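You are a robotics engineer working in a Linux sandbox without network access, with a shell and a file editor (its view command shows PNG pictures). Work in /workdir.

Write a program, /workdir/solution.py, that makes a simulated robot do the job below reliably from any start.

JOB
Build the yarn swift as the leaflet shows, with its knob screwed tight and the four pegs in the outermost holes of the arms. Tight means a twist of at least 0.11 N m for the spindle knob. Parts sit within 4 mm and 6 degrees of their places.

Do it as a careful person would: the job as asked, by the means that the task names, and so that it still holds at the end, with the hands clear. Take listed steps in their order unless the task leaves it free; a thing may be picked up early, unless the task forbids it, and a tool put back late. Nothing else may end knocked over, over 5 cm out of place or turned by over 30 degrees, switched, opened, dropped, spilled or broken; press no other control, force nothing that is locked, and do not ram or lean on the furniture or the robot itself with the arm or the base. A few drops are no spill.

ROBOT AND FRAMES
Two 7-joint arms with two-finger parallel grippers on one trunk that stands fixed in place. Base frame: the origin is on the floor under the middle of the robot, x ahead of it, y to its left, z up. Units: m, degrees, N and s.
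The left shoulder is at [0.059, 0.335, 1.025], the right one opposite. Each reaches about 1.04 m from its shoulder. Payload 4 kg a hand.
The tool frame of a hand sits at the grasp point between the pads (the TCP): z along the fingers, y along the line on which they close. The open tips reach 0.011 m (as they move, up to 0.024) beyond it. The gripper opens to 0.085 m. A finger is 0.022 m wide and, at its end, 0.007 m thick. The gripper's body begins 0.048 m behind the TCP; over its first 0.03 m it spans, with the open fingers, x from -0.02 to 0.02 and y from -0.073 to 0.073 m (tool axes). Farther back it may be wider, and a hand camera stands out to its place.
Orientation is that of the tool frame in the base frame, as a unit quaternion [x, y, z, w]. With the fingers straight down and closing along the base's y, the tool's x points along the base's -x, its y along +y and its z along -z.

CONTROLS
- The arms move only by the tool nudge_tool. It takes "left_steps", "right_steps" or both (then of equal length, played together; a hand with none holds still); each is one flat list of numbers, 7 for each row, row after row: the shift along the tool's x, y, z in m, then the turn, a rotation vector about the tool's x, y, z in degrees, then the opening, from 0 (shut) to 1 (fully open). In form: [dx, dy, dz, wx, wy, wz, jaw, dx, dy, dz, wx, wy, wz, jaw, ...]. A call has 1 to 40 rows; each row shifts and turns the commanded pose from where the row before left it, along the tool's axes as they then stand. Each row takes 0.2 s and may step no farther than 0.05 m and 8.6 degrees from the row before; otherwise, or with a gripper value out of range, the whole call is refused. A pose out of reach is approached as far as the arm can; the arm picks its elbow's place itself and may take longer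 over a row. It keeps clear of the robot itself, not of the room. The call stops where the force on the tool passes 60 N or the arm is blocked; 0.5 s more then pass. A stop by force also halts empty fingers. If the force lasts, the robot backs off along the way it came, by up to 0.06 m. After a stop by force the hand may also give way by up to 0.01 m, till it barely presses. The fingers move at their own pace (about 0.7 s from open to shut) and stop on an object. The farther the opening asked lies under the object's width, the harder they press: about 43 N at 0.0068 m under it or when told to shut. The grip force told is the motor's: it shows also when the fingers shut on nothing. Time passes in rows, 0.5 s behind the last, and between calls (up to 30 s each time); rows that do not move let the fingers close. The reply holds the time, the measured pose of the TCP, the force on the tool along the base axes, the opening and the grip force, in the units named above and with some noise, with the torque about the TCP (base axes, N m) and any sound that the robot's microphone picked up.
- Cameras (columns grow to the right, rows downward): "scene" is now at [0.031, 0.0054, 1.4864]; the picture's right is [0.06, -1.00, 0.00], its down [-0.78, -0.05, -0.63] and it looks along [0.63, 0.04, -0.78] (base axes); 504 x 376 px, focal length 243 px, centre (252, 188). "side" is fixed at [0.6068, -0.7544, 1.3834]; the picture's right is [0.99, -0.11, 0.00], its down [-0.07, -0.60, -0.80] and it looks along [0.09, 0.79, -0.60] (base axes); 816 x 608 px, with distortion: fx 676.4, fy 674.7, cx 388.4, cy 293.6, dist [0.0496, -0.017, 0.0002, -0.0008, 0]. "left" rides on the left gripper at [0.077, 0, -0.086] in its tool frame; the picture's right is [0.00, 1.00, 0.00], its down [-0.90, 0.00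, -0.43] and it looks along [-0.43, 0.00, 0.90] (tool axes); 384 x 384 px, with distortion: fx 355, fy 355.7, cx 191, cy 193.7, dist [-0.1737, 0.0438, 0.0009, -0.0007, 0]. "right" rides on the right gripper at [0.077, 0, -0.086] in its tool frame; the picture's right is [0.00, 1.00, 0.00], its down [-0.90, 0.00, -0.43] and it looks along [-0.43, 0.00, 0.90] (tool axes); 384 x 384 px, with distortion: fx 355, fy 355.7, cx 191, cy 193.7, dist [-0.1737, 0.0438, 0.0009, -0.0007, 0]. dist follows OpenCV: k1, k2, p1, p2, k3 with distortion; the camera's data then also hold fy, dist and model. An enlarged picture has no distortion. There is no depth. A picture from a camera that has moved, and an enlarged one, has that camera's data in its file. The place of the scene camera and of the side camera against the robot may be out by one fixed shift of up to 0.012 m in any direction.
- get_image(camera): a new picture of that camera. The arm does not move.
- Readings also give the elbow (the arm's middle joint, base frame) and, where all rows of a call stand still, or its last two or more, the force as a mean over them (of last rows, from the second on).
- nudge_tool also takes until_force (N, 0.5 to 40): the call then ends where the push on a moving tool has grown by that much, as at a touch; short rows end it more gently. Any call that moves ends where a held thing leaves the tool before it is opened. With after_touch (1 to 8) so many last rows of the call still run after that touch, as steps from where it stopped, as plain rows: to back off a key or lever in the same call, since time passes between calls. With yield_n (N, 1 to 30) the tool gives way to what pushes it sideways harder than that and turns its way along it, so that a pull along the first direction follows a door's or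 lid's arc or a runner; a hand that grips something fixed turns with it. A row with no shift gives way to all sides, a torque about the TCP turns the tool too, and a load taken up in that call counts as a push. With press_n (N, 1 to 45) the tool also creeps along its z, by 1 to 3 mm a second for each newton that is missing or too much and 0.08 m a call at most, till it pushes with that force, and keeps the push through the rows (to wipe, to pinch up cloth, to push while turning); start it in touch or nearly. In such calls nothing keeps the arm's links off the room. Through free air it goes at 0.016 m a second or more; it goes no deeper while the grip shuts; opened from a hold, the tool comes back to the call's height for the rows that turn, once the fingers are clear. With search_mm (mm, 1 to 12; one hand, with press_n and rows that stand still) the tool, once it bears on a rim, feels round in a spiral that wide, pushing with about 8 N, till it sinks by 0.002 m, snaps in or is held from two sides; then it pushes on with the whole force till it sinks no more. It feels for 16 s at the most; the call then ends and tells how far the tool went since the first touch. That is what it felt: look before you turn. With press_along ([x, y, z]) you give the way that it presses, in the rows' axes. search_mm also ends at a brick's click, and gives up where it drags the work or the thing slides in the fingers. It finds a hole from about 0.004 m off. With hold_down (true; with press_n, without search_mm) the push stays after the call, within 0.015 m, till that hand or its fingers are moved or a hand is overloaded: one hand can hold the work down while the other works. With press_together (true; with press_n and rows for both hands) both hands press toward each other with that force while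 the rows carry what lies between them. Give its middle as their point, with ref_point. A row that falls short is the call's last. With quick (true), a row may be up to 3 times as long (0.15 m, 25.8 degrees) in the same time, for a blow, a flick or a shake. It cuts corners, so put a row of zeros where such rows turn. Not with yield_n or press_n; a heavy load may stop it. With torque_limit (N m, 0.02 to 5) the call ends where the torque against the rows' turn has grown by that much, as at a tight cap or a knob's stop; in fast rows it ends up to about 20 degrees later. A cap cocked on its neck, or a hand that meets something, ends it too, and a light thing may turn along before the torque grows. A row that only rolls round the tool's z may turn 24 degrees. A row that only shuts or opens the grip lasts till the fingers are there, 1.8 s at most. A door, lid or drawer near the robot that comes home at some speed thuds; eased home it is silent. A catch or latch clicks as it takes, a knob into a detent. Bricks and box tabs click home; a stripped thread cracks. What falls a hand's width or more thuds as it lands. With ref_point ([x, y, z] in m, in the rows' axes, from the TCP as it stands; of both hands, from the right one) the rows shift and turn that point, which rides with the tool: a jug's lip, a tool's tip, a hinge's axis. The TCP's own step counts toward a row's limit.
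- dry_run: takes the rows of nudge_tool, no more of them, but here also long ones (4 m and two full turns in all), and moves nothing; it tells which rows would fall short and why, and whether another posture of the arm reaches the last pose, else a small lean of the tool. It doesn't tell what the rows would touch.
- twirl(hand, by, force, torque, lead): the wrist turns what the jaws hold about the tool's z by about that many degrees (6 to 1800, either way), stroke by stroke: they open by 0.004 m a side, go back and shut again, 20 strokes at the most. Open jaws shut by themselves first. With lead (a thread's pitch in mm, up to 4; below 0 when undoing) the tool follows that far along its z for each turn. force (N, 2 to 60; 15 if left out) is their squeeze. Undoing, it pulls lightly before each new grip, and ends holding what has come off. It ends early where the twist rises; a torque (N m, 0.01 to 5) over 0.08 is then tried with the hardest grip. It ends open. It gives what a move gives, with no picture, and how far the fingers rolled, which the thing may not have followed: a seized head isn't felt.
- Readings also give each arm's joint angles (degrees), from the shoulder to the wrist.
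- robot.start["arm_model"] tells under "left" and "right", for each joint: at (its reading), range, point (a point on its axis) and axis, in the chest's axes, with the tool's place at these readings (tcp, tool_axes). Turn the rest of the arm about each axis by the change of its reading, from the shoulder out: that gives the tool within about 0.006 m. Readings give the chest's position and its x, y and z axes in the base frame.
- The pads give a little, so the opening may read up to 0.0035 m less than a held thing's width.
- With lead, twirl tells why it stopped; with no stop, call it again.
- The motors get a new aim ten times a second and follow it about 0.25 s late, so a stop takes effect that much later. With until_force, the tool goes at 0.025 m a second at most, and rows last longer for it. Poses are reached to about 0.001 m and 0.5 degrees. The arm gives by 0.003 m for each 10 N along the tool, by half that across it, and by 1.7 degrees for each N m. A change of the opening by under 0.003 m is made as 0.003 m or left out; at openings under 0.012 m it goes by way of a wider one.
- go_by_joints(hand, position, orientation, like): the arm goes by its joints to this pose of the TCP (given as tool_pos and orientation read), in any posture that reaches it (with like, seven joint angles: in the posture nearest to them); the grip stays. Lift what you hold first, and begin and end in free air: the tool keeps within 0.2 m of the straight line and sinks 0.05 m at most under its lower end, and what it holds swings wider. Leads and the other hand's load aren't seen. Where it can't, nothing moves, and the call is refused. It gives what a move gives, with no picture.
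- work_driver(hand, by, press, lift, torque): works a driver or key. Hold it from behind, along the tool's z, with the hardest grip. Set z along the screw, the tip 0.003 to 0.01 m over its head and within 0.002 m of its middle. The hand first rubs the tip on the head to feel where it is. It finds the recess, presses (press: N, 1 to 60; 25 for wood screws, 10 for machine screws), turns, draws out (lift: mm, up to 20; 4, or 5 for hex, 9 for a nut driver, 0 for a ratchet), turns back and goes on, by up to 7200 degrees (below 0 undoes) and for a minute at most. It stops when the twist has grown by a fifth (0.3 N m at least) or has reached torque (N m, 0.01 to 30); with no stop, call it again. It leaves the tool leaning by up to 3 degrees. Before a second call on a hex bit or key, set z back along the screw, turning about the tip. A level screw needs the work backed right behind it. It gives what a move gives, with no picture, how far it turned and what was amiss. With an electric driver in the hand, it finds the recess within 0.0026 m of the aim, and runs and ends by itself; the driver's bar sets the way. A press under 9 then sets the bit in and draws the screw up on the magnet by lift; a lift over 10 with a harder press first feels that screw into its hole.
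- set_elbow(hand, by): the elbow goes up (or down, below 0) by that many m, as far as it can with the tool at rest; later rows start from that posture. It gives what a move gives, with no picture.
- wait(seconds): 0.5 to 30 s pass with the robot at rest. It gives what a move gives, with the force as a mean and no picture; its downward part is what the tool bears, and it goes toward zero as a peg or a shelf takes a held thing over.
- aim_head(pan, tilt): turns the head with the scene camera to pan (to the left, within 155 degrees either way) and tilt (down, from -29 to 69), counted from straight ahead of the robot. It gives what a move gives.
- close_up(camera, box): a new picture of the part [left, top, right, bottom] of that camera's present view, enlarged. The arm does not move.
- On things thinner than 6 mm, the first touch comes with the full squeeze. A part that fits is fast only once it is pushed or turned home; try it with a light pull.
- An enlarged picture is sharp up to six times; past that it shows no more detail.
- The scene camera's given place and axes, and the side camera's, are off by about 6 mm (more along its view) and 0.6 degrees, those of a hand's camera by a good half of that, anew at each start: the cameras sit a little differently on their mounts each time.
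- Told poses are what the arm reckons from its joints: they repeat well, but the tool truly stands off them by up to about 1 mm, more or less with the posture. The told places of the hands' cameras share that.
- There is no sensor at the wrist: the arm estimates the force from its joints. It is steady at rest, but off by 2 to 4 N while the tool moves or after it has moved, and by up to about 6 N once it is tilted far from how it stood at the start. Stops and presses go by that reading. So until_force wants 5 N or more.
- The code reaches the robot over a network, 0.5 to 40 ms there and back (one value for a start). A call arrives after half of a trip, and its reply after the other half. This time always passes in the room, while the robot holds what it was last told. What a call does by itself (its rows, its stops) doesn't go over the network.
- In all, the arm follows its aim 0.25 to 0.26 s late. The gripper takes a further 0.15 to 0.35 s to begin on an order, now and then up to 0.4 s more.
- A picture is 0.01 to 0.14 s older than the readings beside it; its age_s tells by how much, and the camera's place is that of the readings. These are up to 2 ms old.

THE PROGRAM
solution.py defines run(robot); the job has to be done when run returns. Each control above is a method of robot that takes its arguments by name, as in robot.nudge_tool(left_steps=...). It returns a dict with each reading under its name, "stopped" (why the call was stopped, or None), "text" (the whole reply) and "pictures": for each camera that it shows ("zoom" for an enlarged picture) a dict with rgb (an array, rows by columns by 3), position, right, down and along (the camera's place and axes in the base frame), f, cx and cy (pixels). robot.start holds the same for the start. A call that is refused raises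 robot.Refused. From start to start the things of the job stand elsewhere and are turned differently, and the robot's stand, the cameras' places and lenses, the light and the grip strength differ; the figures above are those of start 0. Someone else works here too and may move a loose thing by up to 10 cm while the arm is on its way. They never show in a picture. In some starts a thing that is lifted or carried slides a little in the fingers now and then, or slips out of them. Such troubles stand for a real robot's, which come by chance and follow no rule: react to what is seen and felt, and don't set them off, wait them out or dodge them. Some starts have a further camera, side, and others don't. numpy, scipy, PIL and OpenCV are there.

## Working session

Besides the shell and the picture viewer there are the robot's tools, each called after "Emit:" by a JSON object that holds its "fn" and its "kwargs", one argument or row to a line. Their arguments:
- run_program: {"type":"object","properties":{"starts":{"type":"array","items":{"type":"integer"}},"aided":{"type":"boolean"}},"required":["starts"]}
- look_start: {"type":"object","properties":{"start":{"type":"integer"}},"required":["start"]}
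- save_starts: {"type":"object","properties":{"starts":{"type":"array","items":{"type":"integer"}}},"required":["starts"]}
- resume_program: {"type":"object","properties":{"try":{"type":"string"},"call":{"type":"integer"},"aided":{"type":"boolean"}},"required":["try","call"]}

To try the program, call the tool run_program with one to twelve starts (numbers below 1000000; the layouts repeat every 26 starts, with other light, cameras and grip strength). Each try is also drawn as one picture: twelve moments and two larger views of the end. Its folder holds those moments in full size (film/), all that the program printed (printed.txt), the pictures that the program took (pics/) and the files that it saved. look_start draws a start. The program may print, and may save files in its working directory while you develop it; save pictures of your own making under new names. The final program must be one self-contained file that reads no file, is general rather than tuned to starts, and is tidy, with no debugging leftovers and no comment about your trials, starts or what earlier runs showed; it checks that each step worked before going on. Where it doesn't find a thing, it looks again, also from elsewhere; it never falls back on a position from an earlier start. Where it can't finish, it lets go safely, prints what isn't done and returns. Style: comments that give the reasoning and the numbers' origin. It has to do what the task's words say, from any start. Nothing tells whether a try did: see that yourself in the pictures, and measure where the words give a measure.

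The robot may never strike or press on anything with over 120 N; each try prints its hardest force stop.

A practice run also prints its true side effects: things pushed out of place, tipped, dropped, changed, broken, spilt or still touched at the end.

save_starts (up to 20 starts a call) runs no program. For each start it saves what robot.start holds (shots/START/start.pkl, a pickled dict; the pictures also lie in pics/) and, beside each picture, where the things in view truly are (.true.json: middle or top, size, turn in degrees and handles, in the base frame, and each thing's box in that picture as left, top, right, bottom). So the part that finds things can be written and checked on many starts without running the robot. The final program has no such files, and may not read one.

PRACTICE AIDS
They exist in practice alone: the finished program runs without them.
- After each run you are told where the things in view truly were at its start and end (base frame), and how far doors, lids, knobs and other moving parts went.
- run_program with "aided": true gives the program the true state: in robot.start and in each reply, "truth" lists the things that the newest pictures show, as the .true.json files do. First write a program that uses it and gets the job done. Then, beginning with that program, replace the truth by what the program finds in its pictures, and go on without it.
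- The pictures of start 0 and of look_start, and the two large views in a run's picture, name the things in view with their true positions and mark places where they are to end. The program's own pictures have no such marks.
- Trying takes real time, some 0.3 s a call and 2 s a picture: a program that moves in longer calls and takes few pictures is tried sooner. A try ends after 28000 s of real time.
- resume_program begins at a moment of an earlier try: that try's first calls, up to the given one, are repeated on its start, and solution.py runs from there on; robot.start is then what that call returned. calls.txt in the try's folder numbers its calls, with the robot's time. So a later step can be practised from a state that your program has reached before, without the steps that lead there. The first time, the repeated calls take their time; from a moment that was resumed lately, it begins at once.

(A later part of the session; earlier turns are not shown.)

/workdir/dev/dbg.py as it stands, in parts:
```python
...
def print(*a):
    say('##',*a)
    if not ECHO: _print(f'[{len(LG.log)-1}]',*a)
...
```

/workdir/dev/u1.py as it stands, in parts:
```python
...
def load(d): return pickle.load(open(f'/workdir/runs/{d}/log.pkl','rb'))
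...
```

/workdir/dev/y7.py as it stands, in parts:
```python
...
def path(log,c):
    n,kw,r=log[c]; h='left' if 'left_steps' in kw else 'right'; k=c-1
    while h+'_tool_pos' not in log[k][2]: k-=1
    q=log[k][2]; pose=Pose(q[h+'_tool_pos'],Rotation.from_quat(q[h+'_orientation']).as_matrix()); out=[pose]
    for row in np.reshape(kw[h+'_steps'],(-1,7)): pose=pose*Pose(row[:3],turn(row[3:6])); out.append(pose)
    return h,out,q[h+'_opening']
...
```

```bash
cd /workdir; cat dev/d.sh dev/y7.py dev/dbg.py dev/drop.py dev/rnd.py dev/cfg.py dev/mk.sh; diff dev/src_v7/e_handler.py src/e_handler.py
```

```text
#!/bin/bash
# d.sh run from to [exclude-regex]
awk -F'[][ ]' -v a=$2 -v b=$3 '$2>=a && $2<=b' /workdir/runs/$1/detail.txt | grep -Ev "${4:-feel True}" | sed -E 's/ +/ /g; s/\[ /[/g; s/ \]/]/g; s/ [0-9]+s\]/]/' | cut -c1-${W:-165}
from u6 import *
def path(log,c):
    n,kw,r=log[c]; h='left' if 'left_steps' in kw else 'right'; k=c-1
    while h+'_tool_pos' not in log[k][2]: k-=1
    q=log[k][2]; pose=Pose(q[h+'_tool_pos'],Rotation.from_quat(q[h+'_orientation']).as_matrix()); out=[pose]
    for row in np.reshape(kw[h+'_steps'],(-1,7)): pose=pose*Pose(row[:3],turn(row[3:6])); out.append(pose)
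    return h,out,q[h+'_opening']
def tp(log,c):
    while not (log[c][0]=='close_up' and 'truth' in log[c][2]): c-=1
    return truth(log,c,'yarn peg')
if __name__=='__main__':
    run,c=sys.argv[1],int(sys.argv[2]); log=load(run); h,ps,o=path(log,c); print(h,tp(log,c))
    pegs=[Part(PEG,Pose(np.array(t[0])+.00725*Z)) for t in tp(log,c)]; pts=np.vstack([p.points for p in pegs])
    for p in ps: print(p.p*1000,'az %.0f lean %.0f'%(bearing(np.cross(Z,p.R[:,1])),np.degrees(np.arcsin(p.R[2,0]))),'clear %.0f'%(1000*clearance(p,gripper_boxes(o),pts)),'lowest %.0f'%(1000*lowest(p,gripper_boxes(o))))
    print(log[c][2][h+'_joint angles'],log[c-1][2].get(h+'_joint angles'),log[c-1][2].get(h+'_elbow'),log[c][2]['clock'],log[c-1][2].get('clock'))


# ---- development only
import pickle as _pk, time as _time, traceback as _tb, os as _os
np.set_printoptions(precision=2,suppress=True,linewidth=170)
REPLAY=None; UPTO=0; STOP_AT_TROUBLE=False
class Logger:
    def __init__(s,robot,old=None,upto=0):
        s.robot=robot; s.Refused=getattr(robot,'Refused',ValueError); s.old=old; s.upto=upto
        s.start=old[0][2] if old else robot.start; s.log=[('start',{},s.start)]; s.truth=[]; s.clock=0; s.last=s.start
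    def __getattr__(s,name):
        def call(**kw):
            n=len(s.log)
            if s.old and n<=s.upto:
                if n>=len(s.old): raise SystemExit('log ended')
                if s.old[n][0]!=name:
                    if name=='dry_run': return {'text':'every row is in reach'}
                    while s.old[n][0]=='dry_run': s.log.append(s.old[n]); n+=1
                    if s.old[n][0]!=name: raise SystemExit(f'replay differs at {n}: {name} for {s.old[n][0]}')
                packed=s.old[n][2]; r=dict(packed)
                if r.get('pictures'): r['pictures']={k:dict(v,rgb=cv2.imdecode(v['rgb'],1)) for k,v in r['pictures'].items()}
            else:
                r=getattr(s.robot,name)(**kw); packed=dict(r)
                if r.get('pictures'): packed['pictures']={k:dict(v,rgb=cv2.imencode('.png',v['rgb'])[1]) for k,v in r['pictures'].items()}
            s.log.append((name,kw,packed)); s.clock=r.get('clock',s.clock)
            if 'left_force' in r: s.last=r
            if r.get('pictures') and 'truth' in r: t=r['truth']; s.truth=t['things'] if isinstance(t,dict) else t
            if r.get('stopped'): say('   stop:',r['stopped'][:70])
            if name=='dry_run' and 'every row' not in r['text']: say('   dry:',r['text'][:110])
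            for k in r:
                if 'sound' in k or 'heard' in k: say('   SOUND',r[k]); _print(f'[{len(s.log)-1}] sound',r[k])
            return r
        return call
LG=None; DETAIL=[]
def say(*a):
    t=' '.join(str(x) for x in a); DETAIL.append(f'[{len(LG.log)-1} {LG.clock:.0f}s] {t}')
    if ECHO: _print(DETAIL[-1])
ECHO=False; _print=print
def print(*a):
    say('##',*a)
    if not ECHO: _print(f'[{len(LG.log)-1}]',*a)
_NAMES={FOOT:'spindle foot',CROSS:'cross foot',ARM:'swift arm',SPACER:'spindle spacer',WASHER:'nylon washer',KNOB:'spindle knob',PEG:'yarn peg',Tip:'spindle foot'}
def versus(part,pose=None):
    pose=pose or part.pose; k=part.kind; ts=[t for t in LG.truth if t['name']==_NAMES[k]]; o=f"{getattr(k,'name','tip')} {np.round(pose.p*1000,1)} tilt {Part(k,pose).tilt:.1f} q {part.trust:.2f}"
    if isinstance(k,Bar): o+=f' yaw {Part(k,pose).yaw:.1f}'
    if ts:
        off=Z*{FOOT:-.037,PEG:.00725,Tip:.049}.get(k,0); t=min(ts,key=lambda t:norm(t['centre']+off-pose.p))
        o+=f" | err {np.round((pose.p-t['centre']-off)*1000,1)} tilt {t['tilt']}"+(f" yaw {t['yaw']}" if isinstance(k,Bar) else '')
    return o
def after(cls,name,fn):
    f=getattr(cls,name)
    def g(*a,**k):
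        r=f(*a,**k); fn(r,*a,**k); return r
    setattr(cls,name,g)
after(Hand,'check_hold',lambda r,h,*e,**k:say('  hold',versus(h.held,h.pose*h.held.pose),'in hand',h.held.pose.p*1000))
after(Hand,'feel',lambda r,h,g,**k:say('  feel',r,(h.pose.p-g.p.round(3))*1000,'F',LG.last[h.name+'_force']))
after(Hand,'calibrate',lambda r,h:say('  mount',r,(h.mount.p-CAMERA.p)*1000))
after(Hand,'twirl',lambda r,h,**k:say('  twirl',LG.last.get('fingers rolled'),h.pose.p*1000,h.opening))
after(Builder,'inspect',lambda r,*a:say('  inspect',versus(r)))
after(Builder,'sight_target',lambda r,*a:say('  target',versus(r[0])))
after(Builder,'plan',lambda r,b,p,*a:(r or p.trust<1 and not a[1]) and say('  plan',versus(p),r and (r[0].name,round(float(bearing(np.cross(Z,r[1].R[:,1])))),round(float(np.degrees(np.arcsin(r[1].R[2,0])))),round(r[3],3),'->',round(float(bearing(np.cross(Z,r[2].R[:,1])))),round(float(np.degrees(np.arcsin(r[2].R[2,0])))))))
after(Builder,'put_down',lambda r,*a,**k:say('  put down',versus(r)))
after(Builder,'confirm',lambda r,b,k,s:say('== confirm',k.name,r))
after(Hand,'search',lambda r,h:say('  search',LG.last.get('the '+h.name+' tool went since the first touch')))
after(Builder,'follow_swift',lambda r,b:say('  swift',*[versus(p) for p in b.table.built if p.kind in(FOOT,ARM) and not p.flipped]))
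after(Table,'take_stock',lambda r,b,*s:say('  stock',' '.join(f"{p.kind.name[:3]}{'v'*int(p.flipped)}{p.pose.p[0]*1000:.0f},{p.pose.p[1]*1000:.0f}"+(f"/{p.tilt:.0f}" if p.tilt>1 else '')+(f"({p.trust:.2f})" if p.trust<.75 else '') for p in b.loose)))
_run=run
def run(robot):
    global LG
    LG=Logger(robot,_pk.load(open(REPLAY,'rb')) if REPLAY else None,UPTO)
    try: _run(LG)
    except Exception: _print(_tb.format_exc()[-400:])
    finally:
        if robot is not None:
            _pk.dump(LG.log,open('log.pkl','wb')); open('detail.txt','w').write('\n'.join(DETAIL)+'\n')
        _print('calls',len(LG.log),'clock',LG.clock,'cpu %.0f'%_time.process_time())
# snapshots of the state at each step, for resuming
_KINDS={k.name:k for k in (*KIT,RACK,UNSEEN)}; STATES=[]; RESUME=None
def _freeze(b):
    f=lambda ps:[(p.kind.name,p.pose.p,p.pose.R,p.trust) for p in ps]
    return dict(lists={n:f(getattr(b.table,n)) for n in('loose','built','fixtures')},bare=b.table.bare.copy(),hands=[(h.mount.p,h.mount.R,h.white,h.jaw) for h in b.hands])
_persist=Builder.persist; _count=[0]
def persist(b,name,step):
    k=_count[0]; _count[0]+=1
    if RESUME:
        run_,first=RESUME[:2]
        if k==0:
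            st=_pk.load(open(f'/workdir/runs/{run_}/states.pkl','rb'))[RESUME[-1]][2]; b._st=st
            for h,(p,R,w,j) in zip(b.hands,st['hands']): h.mount,h.white,h.jaw=Pose(p,R),w,j
            for n,ps in st['lists'].items(): setattr(b.table,n,[Part(_KINDS[k_],Pose(p,R),t) for k_,p,R,t in ps])
            b.table.bare=st['bare']
        if k<first: return None
    c=len(LG.log)-1
    while LG.log[c][0] in('close_up','dry_run'): c-=1
    STATES.append((name,c,_freeze(b))); say('>>>> step',k,name,'resume at',c)
    if LG.robot is not None: _pk.dump(STATES,open('states.pkl','wb'))
    return _persist(b,name,step)
Builder.persist=persist
_Linit=Logger.__init__
def _init(s,robot,old=None,upto=0):
    _Linit(s,robot,old,upto)
    if RESUME and not old:
        st=dict(_pk.load(open(f'/workdir/runs/{RESUME[0]}/log.pkl','rb'))[0][2]); st.update({k:v for k,v in robot.start.items() if k!='pictures'})
        s.start=s.last=st; s.log=[('start',{},st)]
Logger.__init__=_init
after(Builder,'turn_arms',lambda r,b,a:say('  turned arms',round(a,1)))
_fp=fit_part
def fit_part(views,part,shift,tilt,*a,**k):
    r=_fp(views,part,shift,tilt,*a,**k)
    if part.kind is ARM and np.ndim(tilt) and list(tilt)==[0.05,2,0.7]: say('  rocked %.1f mm q %.2f'%(155*(r.pose.R[2,0]-part.pose.R[2,0]),r.trust))
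    return r

def _lined(r,b,h,seat,mouth):
    k=h.held.kind
    if k is PEG:
        h.look(mouth); ts=[t for t in LG.truth if t['name']=='yarn peg']; ar=[t for t in LG.truth if t['name']=='swift arm']
        if ts and ar:
            t=min(ts,key=lambda t:norm(t['centre']-(h.pose*h.held.pose).p))
            holes=[np.array(a['centre'])+.155*heading(a['yaw']+q) for a in ar for q in(0,90,180,270)]
            ho=min(holes,key=lambda q:norm(q-mouth)); say('  lined: true peg - hole',(t['centre']-ho-.054*Z)*1000,'tilt',t['tilt'],'| mouth err',(mouth-ho-.009*Z)*1000)
after(Builder,'line_up',_lined)
after(Builder,'slide_swift',lambda r,b,a:say('  slid swift',a*1000))
_lg=Hand.let_go
def let_go(h,w):
    if h.held and h.held.kind is PEG:
        h.look(h.pose.p); ts=[t for t in LG.truth if t['name']=='yarn peg']
        if ts: t=min(ts,key=lambda t:norm(t['centre']-h.pose.p)); say('  release at',t['centre'],t['tilt'])
    return _lg(h,w)
Hand.let_go=let_go
after(Builder,"push",lambda r,b,p:say("  push",r,versus(p)))
# development only: drops parts on purpose while they are carried
DROP={}; SEED=0; LAST_STEP=99; _rng=None; _armed=[None]
_pick=Builder.pick
def pick(b,part,seat,choices):
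    global _rng
    _rng=_rng or np.random.default_rng(SEED)
    plan=DROP.get(part.kind.name,[])
    _armed[0]=plan[0] if plan else None
    try: return _pick(b,part,seat,choices)
    finally: _armed[0]=None
Builder.pick=pick
_goal=[None]; _travel=Builder.travel
def travel(b,h,goal,*a):
    if h.held and _armed[0] is not None and _goal[0] is None:
        share=DROP[h.held.kind.name].pop(0)
        if share>0: _goal[0]=(goal.p,(1-share)*norm((goal.p-h.aim.p)[:2]))
        else: _armed[0]=None
    return _travel(b,h,goal,*a)
Builder.travel=travel
_move=Hand.move
def move(h,*way,step=0.035,**o):
    if h.held and _goal[0] is not None:
        rows=h.rows(way,step,7); ks=[i for i,(r,a) in enumerate(rows) if norm((a.p-_goal[0][0])[:2])<_goal[0][1]]
        if ks:
            k=ks[0]; _goal[0]=None; _armed[0]=None
            rows=[(r[:6]+[0.0 if i<k else (h.held.girth+.008)/WIDEST],a) for i,(r,a) in enumerate(rows[:k+3])]
            for f in range(0,len(rows),40): h.call('nudge_tool',**h.steps(rows[f:f+40]))
            print('DROPPED at',rows[min(k,len(rows)-1)][1].p); h.exact=False
            h.read(h.call('nudge_tool',**h.steps([([0]*7,None)])))
            return
    return _move(h,*way,step=step,**o)
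Hand.move=move
_stack=Builder.stack
def stack(b,kind,*a):
    how=DROP.pop('lay '+kind.name,None)
    if how:
        tilt,yaw=(180,0) if how[0]<0 else (90,360*how[0]); R=turn(yaw*Z)@turn(tilt*Y)
        part=b.locate(kind,False,0); keep=GRIPS[kind]; GRIPS[kind]=ALL_GRIPS[kind]
        try:
            seat=Pose(b.free_seats(part)[0].p*(X+Y)+(TABLE-(kind.body@R.T)[:,2].min())*Z,R)
            laid=b.put_down(b.fetch(part,seat),seat); b.table.loose.remove(laid); print('LAID',kind.name,seat.p,tilt,yaw)
        finally: GRIPS[kind]=keep
        raise Trouble('laid')
    return _stack(b,kind,*a)
Builder.stack=stack
_persist2=Builder.persist
def persist(b,name,step):
    if _count[0]>LAST_STEP: raise Trouble('end of test')
    return _persist2(b,name,step)
Builder.persist=persist
_fetch=Builder.fetch
def fetch(b,part,seat):
    if part.pose.R[2,2]<.99 and isinstance(part.kind,Round): print('  fetch',versus(part),'yaw %.0f'%bearing(part.pose.R[:,2]))
    return _fetch(b,part,seat)
Builder.fetch=fetch
_set_peg=Builder.set_peg
def set_peg(b,arm,end,attempt):
    r=_set_peg(b,arm,end,attempt)
    if DROP.get('throw') and len(b.table.pegs)>=2+(SEED//3)%2:
        share=DROP.pop('throw')[0]; peg=max(b.table.pegs,key=lambda p:p.pose.p[0]+.1*p.pose.p[1])
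        ready=b.straddle(peg,peg.pose,UPRIGHT_GRIPS[PEG],b.table.obstacles(but=b.table.built))
        if ready:
            h=ready[0]; h.clamp(PEG.width); h.back_out(); h.move(h.aim.shifted(.035*heading(360*share))); h.grip(.04); h.rise(.06); print('THROWN',h.pose.p)
    return r
Builder.set_peg=set_peg
after(Builder,'move_neighbour',lambda r,b,p:say('  neighbour',r))
_set_peg2=Builder.set_peg
def set_peg(b,arm,end,attempt):
    if DROP.get('topple') and len(b.table.pegs)>=1+(SEED//5)%3:
        share=DROP.pop('topple')[0]; part=b.locate(PEG,False,0); g=np.random.default_rng(SEED)
        for _ in range(200):
            s=g.choice([-1,1]); seat=Pose([g.uniform(.8,.85),g.uniform(-.17,.12),TABLE+.053],turn((90*s+g.uniform(-25,25))*Z)@turn(12*Y))
            if min(Part(PEG,seat).gap(o) for o in b.table.built+b.table.fixtures)>.04 and (h:=b.pick(part,seat,UPRIGHT_GRIPS[PEG])):
                b.table.loose.remove(b.put_down(h,seat)); print('TOPPLED',seat.p); raise Trouble('toppled')
    return _set_peg2(b,arm,end,attempt)
Builder.set_peg=set_peg
# development only: which parts are dropped, by start
_run3=run
def run(robot):
    global DROP,SEED
    SEED=int(abs(robot.start['right_tool_pos'][0]*1e4+robot.start['left_tool_pos'][1]*1e5))%100000; g=np.random.default_rng(SEED)
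    DROP={k:[float(g.uniform(.05,.95)) if x>0 else x for x in v] for k,v in PLANS[SEED%len(PLANS)].items()}
    _print('drops',{k:np.round(v,2).tolist() for k,v in DROP.items()}); _run3(robot)
LAST_STEP=99; PLANS=[{'topple':[1]},{'peg':[0,1,0,1]},{'topple':[1],'washer':[0,1]},{'throw':[1]},{'peg':[0,0,1,1],'knob':[1]}]
#!/bin/bash
# mk.sh run step last_step 'DROP dict' [extra python]
cd /workdir; echo "RESUME=('$1',$2); LAST_STEP=$3; DROP=$4
$5" > dev/cfg.py; dev/build.sh dev/dbg.py dev/drop.py dev/cfg.py; python3 -c "import ast;ast.parse(open('solution.py').read())"
145,146c145,146
<             return (clearance(tool, gripper, things) > margin and lowest(tool, gripper) > TABLE + margin
<                     and (not hand.held or clearance(tool * hand.held.pose, load, things) > margin))
---
>             bodies = [(tool, gripper)] + ([(tool * hand.held.pose, load)] if hand.held else [])
>             return all(min(clearance(*body, things), lowest(*body) - TABLE) > margin for body in bodies)
166,168c166,168
<             least = max(hand.aim.p[2], goal.p[2])
<             if hand.strain(Pose([*goal.p[:2], least], goal.R)) == np.inf:    # far out, it has to keep low
<                 least = goal.p[2]
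---
>             low, high = sorted((hand.aim, goal), key=lambda pose: pose.p[2])
>             far_out = hand.strain(Pose([*low.p[:2], high.p[2]], low.R)) == np.inf    # there it has to keep low
>             least = low.p[2] if far_out else high.p[2]
180a181,182
>             if goes == 4 and not hand.held and hand.aim.p[2] > TABLE + 0.2:    # or starts afresh
>                 hand.swing(hand.home, ELBOW_UP)
342a345,346
>             for arm in self.table.arms:    # the arms have to stay free to turn
>                 spots = spots[norm((spots - arm.pose.p)[:, :2]) > SWEEP + 0.01]
```

```bash
cd /workdir; dev/d.sh 045_start55 740 790 | cut -c1-260 | tail -90
```

```text
[743] swift spindle foot [631.3 -29.3 752.] tilt 0.0 q 1.00 yaw 90.8 | err [-1.7 0.7 -0.] tilt 0 yaw -89.0 arm [631.3 -29.3 809.] tilt 0.0 q 1.00 yaw -139.4 | err [-
[753] inspect peg [748.3 65.3 859.8] tilt 9.5 q 0.98 | err [-0.7 -1.7 0.6] tilt 10
[753] == confirm peg False
[763] inspect peg [728.9 -146.8 857.4] tilt 1.0 q 0.00 | err [-57.1 108.2 58.2] tilt 0
[763] == confirm peg False
[765] plan arm [631.3 -29.3 809.] tilt 0.0 q 1.00 yaw -49.4 | err [-1.7 -0.3 0.] tilt 0 yaw 41.0 ('left', -49, 10, np.float64(0.05), '->', -49, 10)
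[774] plan arm [632.3 -28.7 809.] tilt 0.0 q 0.97 yaw -49.3 | err [-0.7 0.3 0.] tilt 0 yaw 41.0 ('left', -49, 10, np.float64(0.05), '->', -49, 10)
[783] turned arms 90
[786] SOUND thud, thud
```

```bash
cd /workdir; dev/d.sh 045_start55 640 800 | tail -70; PYTHONPATH=dev python3 dev/y7.py 045_start55 786 | cut -c1-200; sed -n 780,790p runs/045_start55/calls.txt | cut -c1-200
```

```text
[644] turned arms 90.4
[649] swift spindle foot [631.9 -29.5 752.] tilt 0.0 q 1.00 yaw 90.7 | err [-1.1 0.5 -0.] tilt 0 yaw -89.0 arm [631.9 -29.5 809.] tilt 0.0 q 1.00 yaw -135.3 | err [-
[657] stock peg671,-254 peg728,-254 peg785,-254
[658] plan peg [671.2 -254.5 798.4] tilt 0.0 q 1.00 | err [-0.8 0.5 -0.8] tilt 0 ('right', 0, 22, np.float64(0.036), '->', 45, 22)
[667] plan peg [671.5 -254.7 800.2] tilt 0.0 q 0.95 | err [-0.5 0.3 0.9] tilt 0 ('right', 0, 22, np.float64(0.036), '->', 45, 22)
[674] hold peg [671.8 -254.8 839.5] tilt 0.2 q 0.97 | err [-0.2 0.2 0.3] tilt 0 in hand [-6.72 -0.05 32.53]
[679] hold peg [731.2 -179.7 888.6] tilt 0.3 q 0.97 | err [0.2 0.3 0.4] tilt 0 in hand [-6.5 -0.05 32.21]
[682] hold peg [700.7 -149.1 888.9] tilt 0.3 q 0.97 | err [-0.3 -0.1 0.6] tilt 0 in hand [-6.52 -0.04 32.22]
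[682] target arm [634. -30.2 809.3] tilt 0.3 q 0.93 yaw -45.4 | err [0. -0.2 0.3] tilt 0 yaw 46.0
[685] lined: true peg - hole [-0.6 -1.4 2.] tilt 0 | mouth err [-0.73 -1.02 -0.59]
[686] rocked -0.4 mm q 0.95
[688] rocked -0.2 mm q 0.95
[690] rocked -0.7 mm q 0.95
[692] rocked -1.1 mm q 0.94
[694] rocked -2.0 mm q 0.95
[696] release at [0.744, -0.14, 0.847] 0
[703] inspect peg [743.2 -140.2 852.9] tilt 0.7 q 0.98 | err [-0.8 0.8 -0.3] tilt 0
[703] == confirm peg True
[703] >>>> step 13 peg resume at 701
[708] stock peg728,-254 peg785,-254
[709] plan peg [727.8 -254.1 798.6] tilt 0.0 q 1.00 | err [-1.2 0.9 -0.7] tilt 0 ('right', 0, 34, np.float64(0.036), '->', 40, 23)
[718] plan peg [728.6 -254.6 800.3] tilt 0.0 q 0.91 | err [-0.4 0.4 1.1] tilt 0 ('right', 0, 34, np.float64(0.036), '->', 40, 23)
[725] hold peg [728.7 -255.2 838.7] tilt 0.3 q 1.00 | err [-0.3 -0.2 -0.5] tilt 0 in hand [-13.81 -0.09 30.31]
[727] hold peg [802.5 -79.9 821.5] tilt 11.9 q 1.00 | err [0.5 1.1 0.2] tilt 12 in hand [-13.87 -0.07 30.38]
[730] release at [0.803, -0.081, 0.786] 12
[732] put down peg [803.4 -79.2 793.] tilt 12.2 q 1.00 | err [0.4 1.8 -0.3] tilt 12
[732] ## TOPPLED [0.8 -0.08 0.79]
[732] ## peg: toppled
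[738] stock peg785,-255 peg796,-1/90
[743] swift spindle foot [631.3 -29.3 752.] tilt 0.0 q 1.00 yaw 90.8 | err [-1.7 0.7 -0.] tilt 0 yaw -89.0 arm [631.3 -29.3 809.] tilt 0.0 q 1.00 yaw -139.4 | err [-
[753] inspect peg [748.3 65.3 859.8] tilt 9.5 q 0.98 | err [-0.7 -1.7 0.6] tilt 10
[753] == confirm peg False
[763] inspect peg [728.9 -146.8 857.4] tilt 1.0 q 0.00 | err [-57.1 108.2 58.2] tilt 0
[763] == confirm peg False
[765] plan arm [631.3 -29.3 809.] tilt 0.0 q 1.00 yaw -49.4 | err [-1.7 -0.3 0.] tilt 0 yaw 41.0 ('left', -49, 10, np.float64(0.05), '->', -49, 10)
[774] plan arm [632.3 -28.7 809.] tilt 0.0 q 0.97 yaw -49.3 | err [-0.7 0.3 0.] tilt 0 yaw 41.0 ('left', -49, 10, np.float64(0.05), '->', -49, 10)
[783] turned arms 90
[786] SOUND thud, thud
[791] swift spindle foot [631.3 -29.3 752.] tilt 0.0 q 1.00 yaw 90.8 | err [415.3 -317.3 730.] tilt 166 yaw -52.0 arm [631.3 -29.3 809.] tilt 0.0 q 1.00 yaw -60.1 | 
[800] inspect peg [712.4 -164.5 855.9] tilt 0.2 q 0.00 | err [-73.6 90.5 56.7] tilt 0
[800] == confirm peg False
780 1169.6 s nudge_tool
781 1174.9 s nudge_tool
782 1176.0 s nudge_tool
783 1177.5 s nudge_tool
784 1178.7 s nudge_tool
785 1179.4 s go_by_joints
786 1184.7 s nudge_tool
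787 1185.8 s nudge_tool
788 1186.6 s go_by_joints
789 1190.5 s nudge_tool
790 1191.2 s nudge_toolTraceback (most recent call last):
  File "/workdir/dev/y7.py", line 1, in <module>
    from u6 import *
  File "/workdir/dev/u6.py", line 1, in <module>
    from u1 import *
  File "/workdir/dev/u1.py", line 2, in <module>
    from sol import *
  File "/workdir/dev/sol.py", line 12, in <module>
    import cv2
ModuleNotFoundError: No module named 'cv2'
```

```bash
cd /workdir; echo "PP=$PYTHONPATH"; python3 dev/y7.py 045_start55 786 | cut -c1-200; cat dev/u1.py dev/u6.py dev/show.py
```

```text
left [([0.749, 0.067, 0.852], -45.0, 10), ([0.799, 0.005, 0.748], -10.0, 90), ([0.777, -0.024, 0.748], -10.0, 90), ([0.786, -0.255, 0.792], -90.0, 0)]
[572.  -80.9 877.8] az 41 lean 10 clear 30 lowest 855
[572.  -80.9 877.8] az 41 lean 10 clear 30 lowest 855
[572.  -80.9 877.8] az 41 lean 10 clear 30 lowest 855
[572.65 -46.52 877.92] az 38 lean 11 clear 30 lowest 855
[573.27 -12.19 878.09] az 35 lean 12 clear 30 lowest 855
[573.88  22.18 878.24] az 32 lean 13 clear 30 lowest 855
[574.38  56.54 878.39] az 29 lean 14 clear 30 lowest 854
[575.03  90.86 878.5 ] az 26 lean 15 clear 30 lowest 854
[575.69 125.24 878.64] az 23 lean 17 clear 30 lowest 854
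[576.3  159.65 878.78] az 20 lean 18 clear 30 lowest 854
[576.87 193.99 878.96] az 17 lean 19 clear 30 lowest 855
[577.51 228.35 879.05] az 14 lean 20 clear 30 lowest 855
[578.09 262.68 879.17] az 11 lean 21 clear 30 lowest 855
[578.71 296.99 879.38] az 9 lean 22 clear 30 lowest 855
[579.38 331.39 879.49] az 6 lean 23 clear 30 lowest 855
[579.93 365.71 879.6 ] az 3 lean 24 clear 30 lowest 856
[580.55 400.09 879.77] az -0 lean 25 clear 30 lowest 856
[580.55 400.09 879.77] az -0 lean 25 clear 30 lowest 856
[580.49 399.93 910.2 ] az -0 lean 25 clear 30 lowest 886
[580.56 399.88 940.57] az -0 lean 25 clear 30 lowest 916
[580.5  399.73 970.99] az -0 lean 25 clear 30 lowest 947
[ 580.57  399.58 1001.37] az -0 lean 25 clear 30 lowest 977
[ 580.51  399.43 1031.79] az -0 lean 25 clear 30 lowest 1008
[ 580.51  399.43 1031.79] az -0 lean 25 clear 30 lowest 1008
[ 580.51  399.43 1031.79] az -0 lean 25 clear 30 lowest 1008
[-22.4, 15.5, -15.5, 97.6, 1.0, 42.9, 7.4] [49.7, 55.6, 17.1, 50.3, -4.1, 73.9, -79.4] [0.289, 0.068, 1.261] 1184.7 1179.4
import sys; sys.path.insert(0,'/workdir/dev')
from sol import *
import pickle
np.set_printoptions(precision=2,suppress=True,linewidth=170)
def load(d): return pickle.load(open(f'/workdir/runs/{d}/log.pkl','rb'))
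def view_at(log,c,mount=None):
    n,kw,r=log[c]; h=kw['camera']; p=dict(r['pictures']['zoom']); p['rgb']=cv2.imdecode(p['rgb'],1)
    k=c
    while h+'_tool_pos' not in log[k][2]: k-=1
    q=log[k][2]; pose=Pose(q[h+'_tool_pos'],Rotation.from_quat(q[h+'_orientation']).as_matrix())
    return View(p,pose,mount or CAMERA,q[h+'_opening'])
if __name__=='__main__':
    log=load('020_start0')
    print(log[0][2]['arm_model']['left']['range'], log[0][2]['arm_model']['right']['range'])
    # pad/finger brightness across full pictures
    for d in('020_start0','020_start6'):
        log=load(d); out=[]
        for c,(n,kw,r) in enumerate(log):
            if n=='close_up' and kw['box']==[0,0,384,384] and kw['camera']=='right':
                v=view_at(log,c); v.mask(None); r_,g,b=np.log(v.rgb+4).transpose(2,0,1); t=np.dstack([g,r_-g,b-g])
                out.append((c,round(float(v.camera.p[2]),2),np.median(t[v.free&(g>np.median(g[v.free]))],0)))
        for o in out[::3]: print(*o,end=' | ')
        print()
    log=load('020_start0'); print([l for l in open('/workdir/runs/020_start0/detail.txt') if 'mount' in l])
def truth(log,c,name):
    t=log[c][2]['truth']; t=t['things'] if isinstance(t,dict) else t
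    return [(x['centre'],x['yaw'],x['tilt']) for x in t if name in x['name']]
from u1 import *
import time
class Fake:
    Refused=ValueError
    def __init__(s,st): s.start=st
    def dry_run(s,**k): return {'text':'every row is in reach'}
KINDS={k.name:k for k in (*KIT,RACK,UNSEEN)}
def state(run,i):
    log=load(run); b=Builder(Fake(log[0][2])); st=pickle.load(open(f'/workdir/runs/{run}/states.pkl','rb'))[i][2]
    for n,ps in st['lists'].items(): setattr(b.table,n,[Part(KINDS[k],Pose(p,R),t) for k,p,R,t in ps])
    b.table.bare=st['bare']; return b
def desc(t): return (t[1].name,round(float(bearing(np.cross(Z,t[2].R[:,1])))),round(float(np.degrees(np.arcsin(t[2].R[2,0])))),round(t[3],3))
if __name__=='__main__':
    b=state('027_start18',3); T=b.table
    print([(p.kind.name,p.pose.p*1000,p.tilt) for p in T.loose],T.skew)
    for p in T.loose:
        t=time.process_time(); print(T.better_site(p)*1000,time.process_time()-t)
    p=T.loose[0]; sh=T.better_site(p); T.move_swift(0*Z,-T.skew,LOWER_ARM)
    passing=[T.obstacles(but=T.built)-s*sh for s in(.5,1)]
    for f in T.feet: print([desc(t) for t in takings(f,SLIDING_GRIPS,b.hands,np.vstack([T.obstacles([f]),*passing]))])
    T.move_swift(sh)
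    for a in range(0,90,15):
        print(a,[len(takings(p,GRIPS[PEG]+MOVING_GRIPS[PEG],b.hands,T.obstacles([p]))) for p in T.loose],T.better_site(p)*1000); T.move_swift(0*Z,15,LOWER_ARM)
# usage: show.py rundir call... -> pics/m.png ; lists calls when given a range a:b with -l
import sys,pickle,cv2,numpy as np
d=sys.argv[1]; log=pickle.load(open(f'/workdir/runs/{d}/log.pkl','rb'))
args=sys.argv[2:]; listing='-l' in args; args=[a for a in args if a!='-l']
calls=[]
for a in args:
    if ':' in a: x,y=a.split(':'); calls+=range(int(x),min(int(y)+1,len(log)))
    else: calls.append(int(a))
ims=[]
for c in calls:
    n,kw,r=log[c]
    if listing:
        h='left' if ('left_steps' in kw or kw.get('hand')=='left' or kw.get('camera')=='left') else 'right'
        print(c,n,h,f"{r.get('clock',0):.1f}",r.get(h+'_tool_pos'),r.get(h+'_opening'),r.get(h+'_force'),{k:(len(v)//7 if 'steps' in k else v) for k,v in kw.items() if k not in('hand','camera','like','orientation')},(r.get('stopped') or '')[:40],[r[k] for k in r if 'sound' in k])
    if n in('close_up','get_image'):
        for k,v in r['pictures'].items():
            im=cv2.imdecode(v['rgb'],1)[...,::-1]; im=cv2.resize(im,(384,384)).copy(); cv2.putText(im,str(c),(4,18),0,.6,(0,0,255),2); ims.append(im)
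if ims:
    cols=min(4,len(ims)); ims+=[ims[0]*0]*(-len(ims)%cols)
    cv2.imwrite('/workdir/pics/m.png',np.vstack([np.hstack(ims[i:i+cols]) for i in range(0,len(ims),cols)]))
```

```bash
cd /workdir; python3 dev/show.py 045_start55 -l 766:792 | cut -c1-230
```

```text
766 nudge_tool left 1143.1 [0.5799, 0.3998, 1.0299] 0.0463 [1.2, 0.3, 0.3] {'left_steps': 3}  []
767 go_by_joints left 1143.9 [0.5799, 0.3998, 1.0299] 0.0463 [1.3, 0.3, 0.3] {'position': [0.58, 0.4, 1.03]}  []
768 nudge_tool left 1148.8 [0.5489, 0.0048, 0.8829] 0.0463 [2.8, 0.7, -0.8] {'left_steps': 22}  []
769 close_up left 0.0 None None None {'box': [0, 0, 384, 384]}  []
770 nudge_tool left 1149.9 [0.549, 0.0048, 0.8831] 0.0463 [2.8, 0.7, -0.8] {'left_steps': 3}  []
771 go_by_joints left 1150.6 [0.549, 0.0048, 0.8831] 0.0463 [2.8, 0.7, -0.7] {'position': [0.549, 0.005, 0.883]}  []
772 nudge_tool left 1152.8 [0.5785, 0.0313, 0.8626] 0.0463 [2.4, 0.9, -0.1] {'left_steps': 8}  []
773 close_up left 0.0 None None None {'box': [0, 0, 384, 384]}  []
774 dry_run left 0.0 None None None {'left_steps': 5}  []
775 nudge_tool left 1154.2 [0.5784, 0.0313, 0.8627] 0.0504 [2.3, 0.9, -0.2] {'left_steps': 1}  []
776 nudge_tool left 1156.1 [0.5801, 0.0319, 0.8629] 0.0504 [1.7, 0.6, -0.3] {'left_steps': 7}  []
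777 nudge_tool left 1158.8 [0.5802, 0.0322, 0.8279] 0.0504 [1.6, 0.2, 0.2] {'left_steps': 11, 'until_force': 6}  []
778 close_up left 0.0 None None None {'box': [0, 0, 384, 384]}  []
779 nudge_tool left 1160.9 [0.5802, 0.0323, 0.8276] 0.03 [1.6, -0.1, 0.4] {'left_steps': 1}  []
780 nudge_tool left 1169.6 [0.5527, -0.0401, 0.8275] 0.03 [2.2, 1.0, 0.1] {'left_steps': 40}  []
781 nudge_tool left 1174.9 [0.5718, -0.0809, 0.8274] 0.03 [0.8, 1.2, 0.5] {'left_steps': 24}  []
782 nudge_tool left 1176.0 [0.5718, -0.0811, 0.8278] 0.0463 [0.8, 1.0, 0.7] {'left_steps': 1}  []
783 nudge_tool left 1177.5 [0.572, -0.0808, 0.8778] 0.0463 [1.5, 0.8, 1.8] {'left_steps': 5}  []
784 nudge_tool left 1178.7 [0.572, -0.0809, 0.8778] 0.0463 [1.6, 0.7, 1.9] {'left_steps': 3}  []
785 go_by_joints left 1179.4 [0.572, -0.0809, 0.8778] 0.0463 [1.5, 0.8, 1.9] {'position': [0.572, -0.081, 0.878]}  []
786 nudge_tool left 1184.7 [0.5801, 0.3994, 1.0304] 0.0463 [2.8, 0.0, 1.1] {'left_steps': 24}  []
787 nudge_tool right 1185.8 [0.5797, -0.4, 1.0293] 0.0848 [0.8, 0.0, -0.1] {'right_steps': 3}  []
788 go_by_joints right 1186.6 [0.5797, -0.4, 1.0293] 0.0848 [0.8, 0.0, -0.2] {'position': [0.58, -0.4, 1.03]}  []
789 nudge_tool right 1190.5 [0.597, -0.0294, 1.0298] 0.0848 [2.0, 1.8, -0.7] {'right_steps': 17}  []
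790 nudge_tool right 1191.2 [0.597, -0.0294, 1.0299] 0.0848 [2.1, 1.8, -0.7] {'right_steps': 1}  []
791 close_up right 0.0 None None None {'box': [0, 0, 384, 384]}  []
792 nudge_tool right 1193.1 [0.597, -0.0294, 1.0298] 0.0848 [2.0, 1.8, -0.7] {'right_steps': 3}  []
```

```bash
cd /workdir; for s in 26 27 28 29 30 31 32 33 34 35 36 37; do echo "== $s: $(wc -l < runs/043_start$s/calls.txt) calls"; cat runs/043_start$s/printed.txt | cut -c1-100 | uniq -c | head -12; done
```

```text
== 26: 851 calls
      1 washer: it slipped out of the fingers
      1 The swift is built.
== 27: 845 calls
      1 The swift is built.
== 28: 852 calls
      1 The swift is built.
== 29: 873 calls
      1 spacer: it is no longer where it was
      1 The swift is built.
== 30: 842 calls
      1 The swift is built.
== 31: 836 calls
      1 The swift is built.
== 32: 546 calls
      1 arm: it is no longer where it was
     11 arm: the fingers had no room to grip it
      1 Gave up at: arm. Not built in: 2 x arm, 1 x washer, 1 x knob, 4 x peg.
== 33: 844 calls
      1 The swift is built.
== 34: 938 calls
      1 cross foot: it is no longer where it was
      1 spacer: it slipped out of the fingers
      1 The swift is built.
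== 35: 844 calls
      1 The swift is built.
== 36: 1097 calls
      2 spindle foot: it slipped out of the fingers
      1 peg: it is no longer where it was
     12 last look: it is no longer where it was
      1 Gave up at: last look. Not built in: nothing.
== 37: 902 calls
      1 arm: it is no longer where it was
      1 The swift is built.
```

```bash
cd /workdir; dev/d.sh 045_start53 940 1000 | tail -40; python3 dev/show.py 045_start53 -l 972:990 | cut -c1-200
```

```text
[942] release at [0.764, -0.405, 0.749] 91
[944] put down peg [755.6 -405.3 747.] tilt 90.0 q 1.00 | err [-8.4 -0.3 -9.2] tilt 91
[945] plan peg [755.6 -405.3 747.] tilt 90.0 q 1.00 | err [-8.4 -0.3 -9.2] tilt 91 ('right', 0, 50, np.float64(0.036), '->', -90, -40)
[952] plan peg [756. -405.1 745.1] tilt 90.0 q 0.89 | err [-8. -0.1 -10.1] tilt 90 ('right', 0, 50, np.float64(0.036), '->', -90, -40)
[959] hold peg [755.6 -404.7 786.6] tilt 88.8 q 0.95 | err [-7.4 0.3 -7.7] tilt 90 in hand [1.93 -0.15 28.35]
[966] hold peg [675.1 -150.9 888.3] tilt 1.9 q 0.89 | err [0.1 0.1 0.] tilt 1 in hand [2.34 -0.14 28.37]
[969] hold peg [718.6 -151.4 888.8] tilt 2.3 q 0.90 | err [-0.4 -0.4 -0.4] tilt 1 in hand [2.51 -0.09 28.23]
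[969] target arm [588. -4.5 809.2] tilt 0.1 q 0.90 yaw 135.2 | err [-1. 0.5 0.2] tilt 0 yaw -134.0
[972] lined: true peg - hole [-0.6 0.6 5.] tilt 3 | mouth err [-0.66 0.89 0.39]
[973] rocked 0.7 mm q 0.90
[975] rocked 1.0 mm q 0.85
[977] rocked 0.0 mm q 0.92
[979] rocked -0.0 mm q 0.95
[981] rocked -0.0 mm q 0.93
[983] rocked 2.4 mm q 0.94
[985] release at [0.698, -0.114, 0.848] 3
[986] SOUND thud, thud
[987] SOUND thud, thud
[992] inspect peg [698.7 -114.5 855.8] tilt 0.2 q 0.00 | err [-39.3 -25.5 -1.5] tilt 31
[992] == confirm peg False
[992] ## peg: it is not on its seat
[995] stock 
[998] swift spindle foot [587.2 -7.9 752.] tilt 0.0 q 1.00 yaw 91.8 | err [-0.8 0.1 -0.] tilt 0 yaw -88.0 arm [587.2 -7.9 809.] tilt 0.0 q 1.00 yaw -24.2 | err [-0.8
972 close_up right 0.0 None None None {'box': [155, 93, 219, 157]}  []
973 close_up right 0.0 None None None {'box': [140, 58, 324, 242]}  []
974 nudge_tool right 1450.0 [0.698, -0.1287, 0.8919] 0.0156 [-0.4, -1.6, -0.1] {'right_steps': 6, 'until_force': 6}  []
975 close_up right 0.0 None None None {'box': [139, 66, 326, 253]}  []
976 nudge_tool right 1451.3 [0.6978, -0.1286, 0.8877] 0.0156 [-0.3, -2.3, 0.4] {'right_steps': 4, 'until_force': 6}  []
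977 close_up right 0.0 None None None {'box': [137, 72, 326, 261]}  []
978 nudge_tool right 1452.7 [0.6978, -0.1288, 0.884] 0.0156 [0.0, -2.7, 0.6] {'right_steps': 4, 'until_force': 6}  []
979 close_up right 0.0 None None None {'box': [137, 77, 328, 268]}  []
980 nudge_tool right 1454.3 [0.6977, -0.1286, 0.8796] 0.0156 [0.4, -2.2, 0.5] {'right_steps': 5, 'until_force': 6}  []
981 close_up right 0.0 None None None {'box': [136, 84, 329, 277]}  []
982 nudge_tool right 1455.5 [0.6978, -0.1286, 0.8774] 0.0156 [0.0, -1.6, 0.6] {'right_steps': 3, 'until_force': 6}  []
983 close_up right 0.0 None None None {'box': [136, 87, 330, 281]}  []
984 nudge_tool right 1457.1 [0.6978, -0.1288, 0.8787] 0.0156 [-0.1, -1.1, 0.4] {'right_steps': 5}  []
985 close_up right 0.0 None None None {'box': [148, 255, 222, 329]}  []
986 nudge_tool right 1458.2 [0.6977, -0.1287, 0.8791] 0.0325 [-0.3, -1.1, 1.0] {'right_steps': 1}  []
987 nudge_tool right 1459.7 [0.6977, -0.1293, 0.929] 0.0325 [0.3, -1.9, -0.6] {'right_steps': 5}  []
988 nudge_tool right 1464.8 [0.667, -0.087, 0.9703] 0.0325 [-2.4, -2.2, 1.3] {'right_steps': 23}  []
989 close_up right 0.0 None None None {'box': [195, 155, 270, 230]}  []
990 nudge_tool right 1467.0 [0.6674, -0.137, 0.9702] 0.0325 [-0.6, -1.9, -0.4] {'right_steps': 8}  []
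```

```bash
cd /workdir; python3 dev/show.py 045_start53 964:992; python3 - <<'E'
import sys; sys.path.insert(0,'dev')
from u1 import *
log=load('045_start53')
for c in (972,983,985,989,991):
    if 'truth' in log[c][2]:
        print(c,[(x['name'],x['centre'],x['yaw'],x['tilt']) for x in (lambda t:t['things'] if isinstance(t,dict) else t)(log[c][2]['truth']) if 'peg' in x['name'] or 'arm' in x['name']])
E
```

```text
972 [('swift arm', [0.589, -0.005, 0.809], -134.0, 0), ('swift arm', [0.589, -0.005, 0.809], -45.0, 180), ('yarn peg', [0.482, -0.118, 0.848], -30.0, 0), ('yarn peg', [0.698, -0.114, 0.868], 165.0, 3), ('yarn peg', [0.479, 0.105, 0.847], 135.0, 0), ('yarn peg', [0.696, 0.107, 0.848], 42.0, 0), ('peg board', [0.707, -0.298, 0.751], -91.0, 0), ('arm board', [0.695, 0.291, 0.743], -93.0, 0)]
983 [('swift arm', [0.589, -0.005, 0.809], -134.0, 0), ('swift arm', [0.589, -0.005, 0.809], -45.0, 179), ('yarn peg', [0.481, -0.117, 0.848], -30.0, 0), ('yarn peg', [0.698, -0.114, 0.847], 165.0, 3), ('yarn peg', [0.48, 0.105, 0.85], 135.0, 1), ('yarn peg', [0.697, 0.106, 0.848], 42.0, 0), ('peg board', [0.707, -0.298, 0.751], -91.0, 0), ('arm board', [0.695, 0.291, 0.743], -93.0, 0)]
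985 [('swift arm', [0.589, -0.005, 0.809], -134.0, 0), ('swift arm', [0.589, -0.005, 0.809], -45.0, 180), ('yarn peg', [0.481, -0.117, 0.848], -30.0, 0), ('yarn peg', [0.698, -0.114, 0.848], 165.0, 3), ('yarn peg', [0.48, 0.105, 0.848], 135.0, 0), ('yarn peg', [0.697, 0.106, 0.848], 42.0, 0), ('peg board', [0.707, -0.298, 0.751], -91.0, 0), ('arm board', [0.695, 0.291, 0.743], -93.0, 0)]
989 [('swift arm', [0.588, -0.008, 0.809], -114.0, 0), ('swift arm', [0.588, -0.008, 0.809], -23.0, 179), ('yarn peg', [0.564, -0.069, 0.825], -23.0, 90), ('yarn peg', [0.738, -0.089, 0.85], -160.0, 31), ('yarn peg', [0.524, 0.41, 0.008], 4.0, 90), ('yarn peg', [0.451, 0.35, 0.008], -160.0, 90), ('peg board', [0.707, -0.298, 0.751], -91.0, 0), ('arm board', [0.695, 0.291, 0.743], -93.0, 0)]
991 [('swift arm', [0.588, -0.008, 0.809], -114.0, 0), ('swift arm', [0.588, -0.008, 0.809], -23.0, 179), ('yarn peg', [0.564, -0.069, 0.825], -23.0, 90), ('yarn peg', [0.738, -0.089, 0.85], -160.0, 31), ('yarn peg', [0.524, 0.41, 0.008], 4.0, 90), ('yarn peg', [0.451, 0.35, 0.008], -160.0, 90), ('peg board', [0.707, -0.298, 0.751], -91.0, 0), ('arm board', [0.695, 0.291, 0.743], -93.0, 0)]
```

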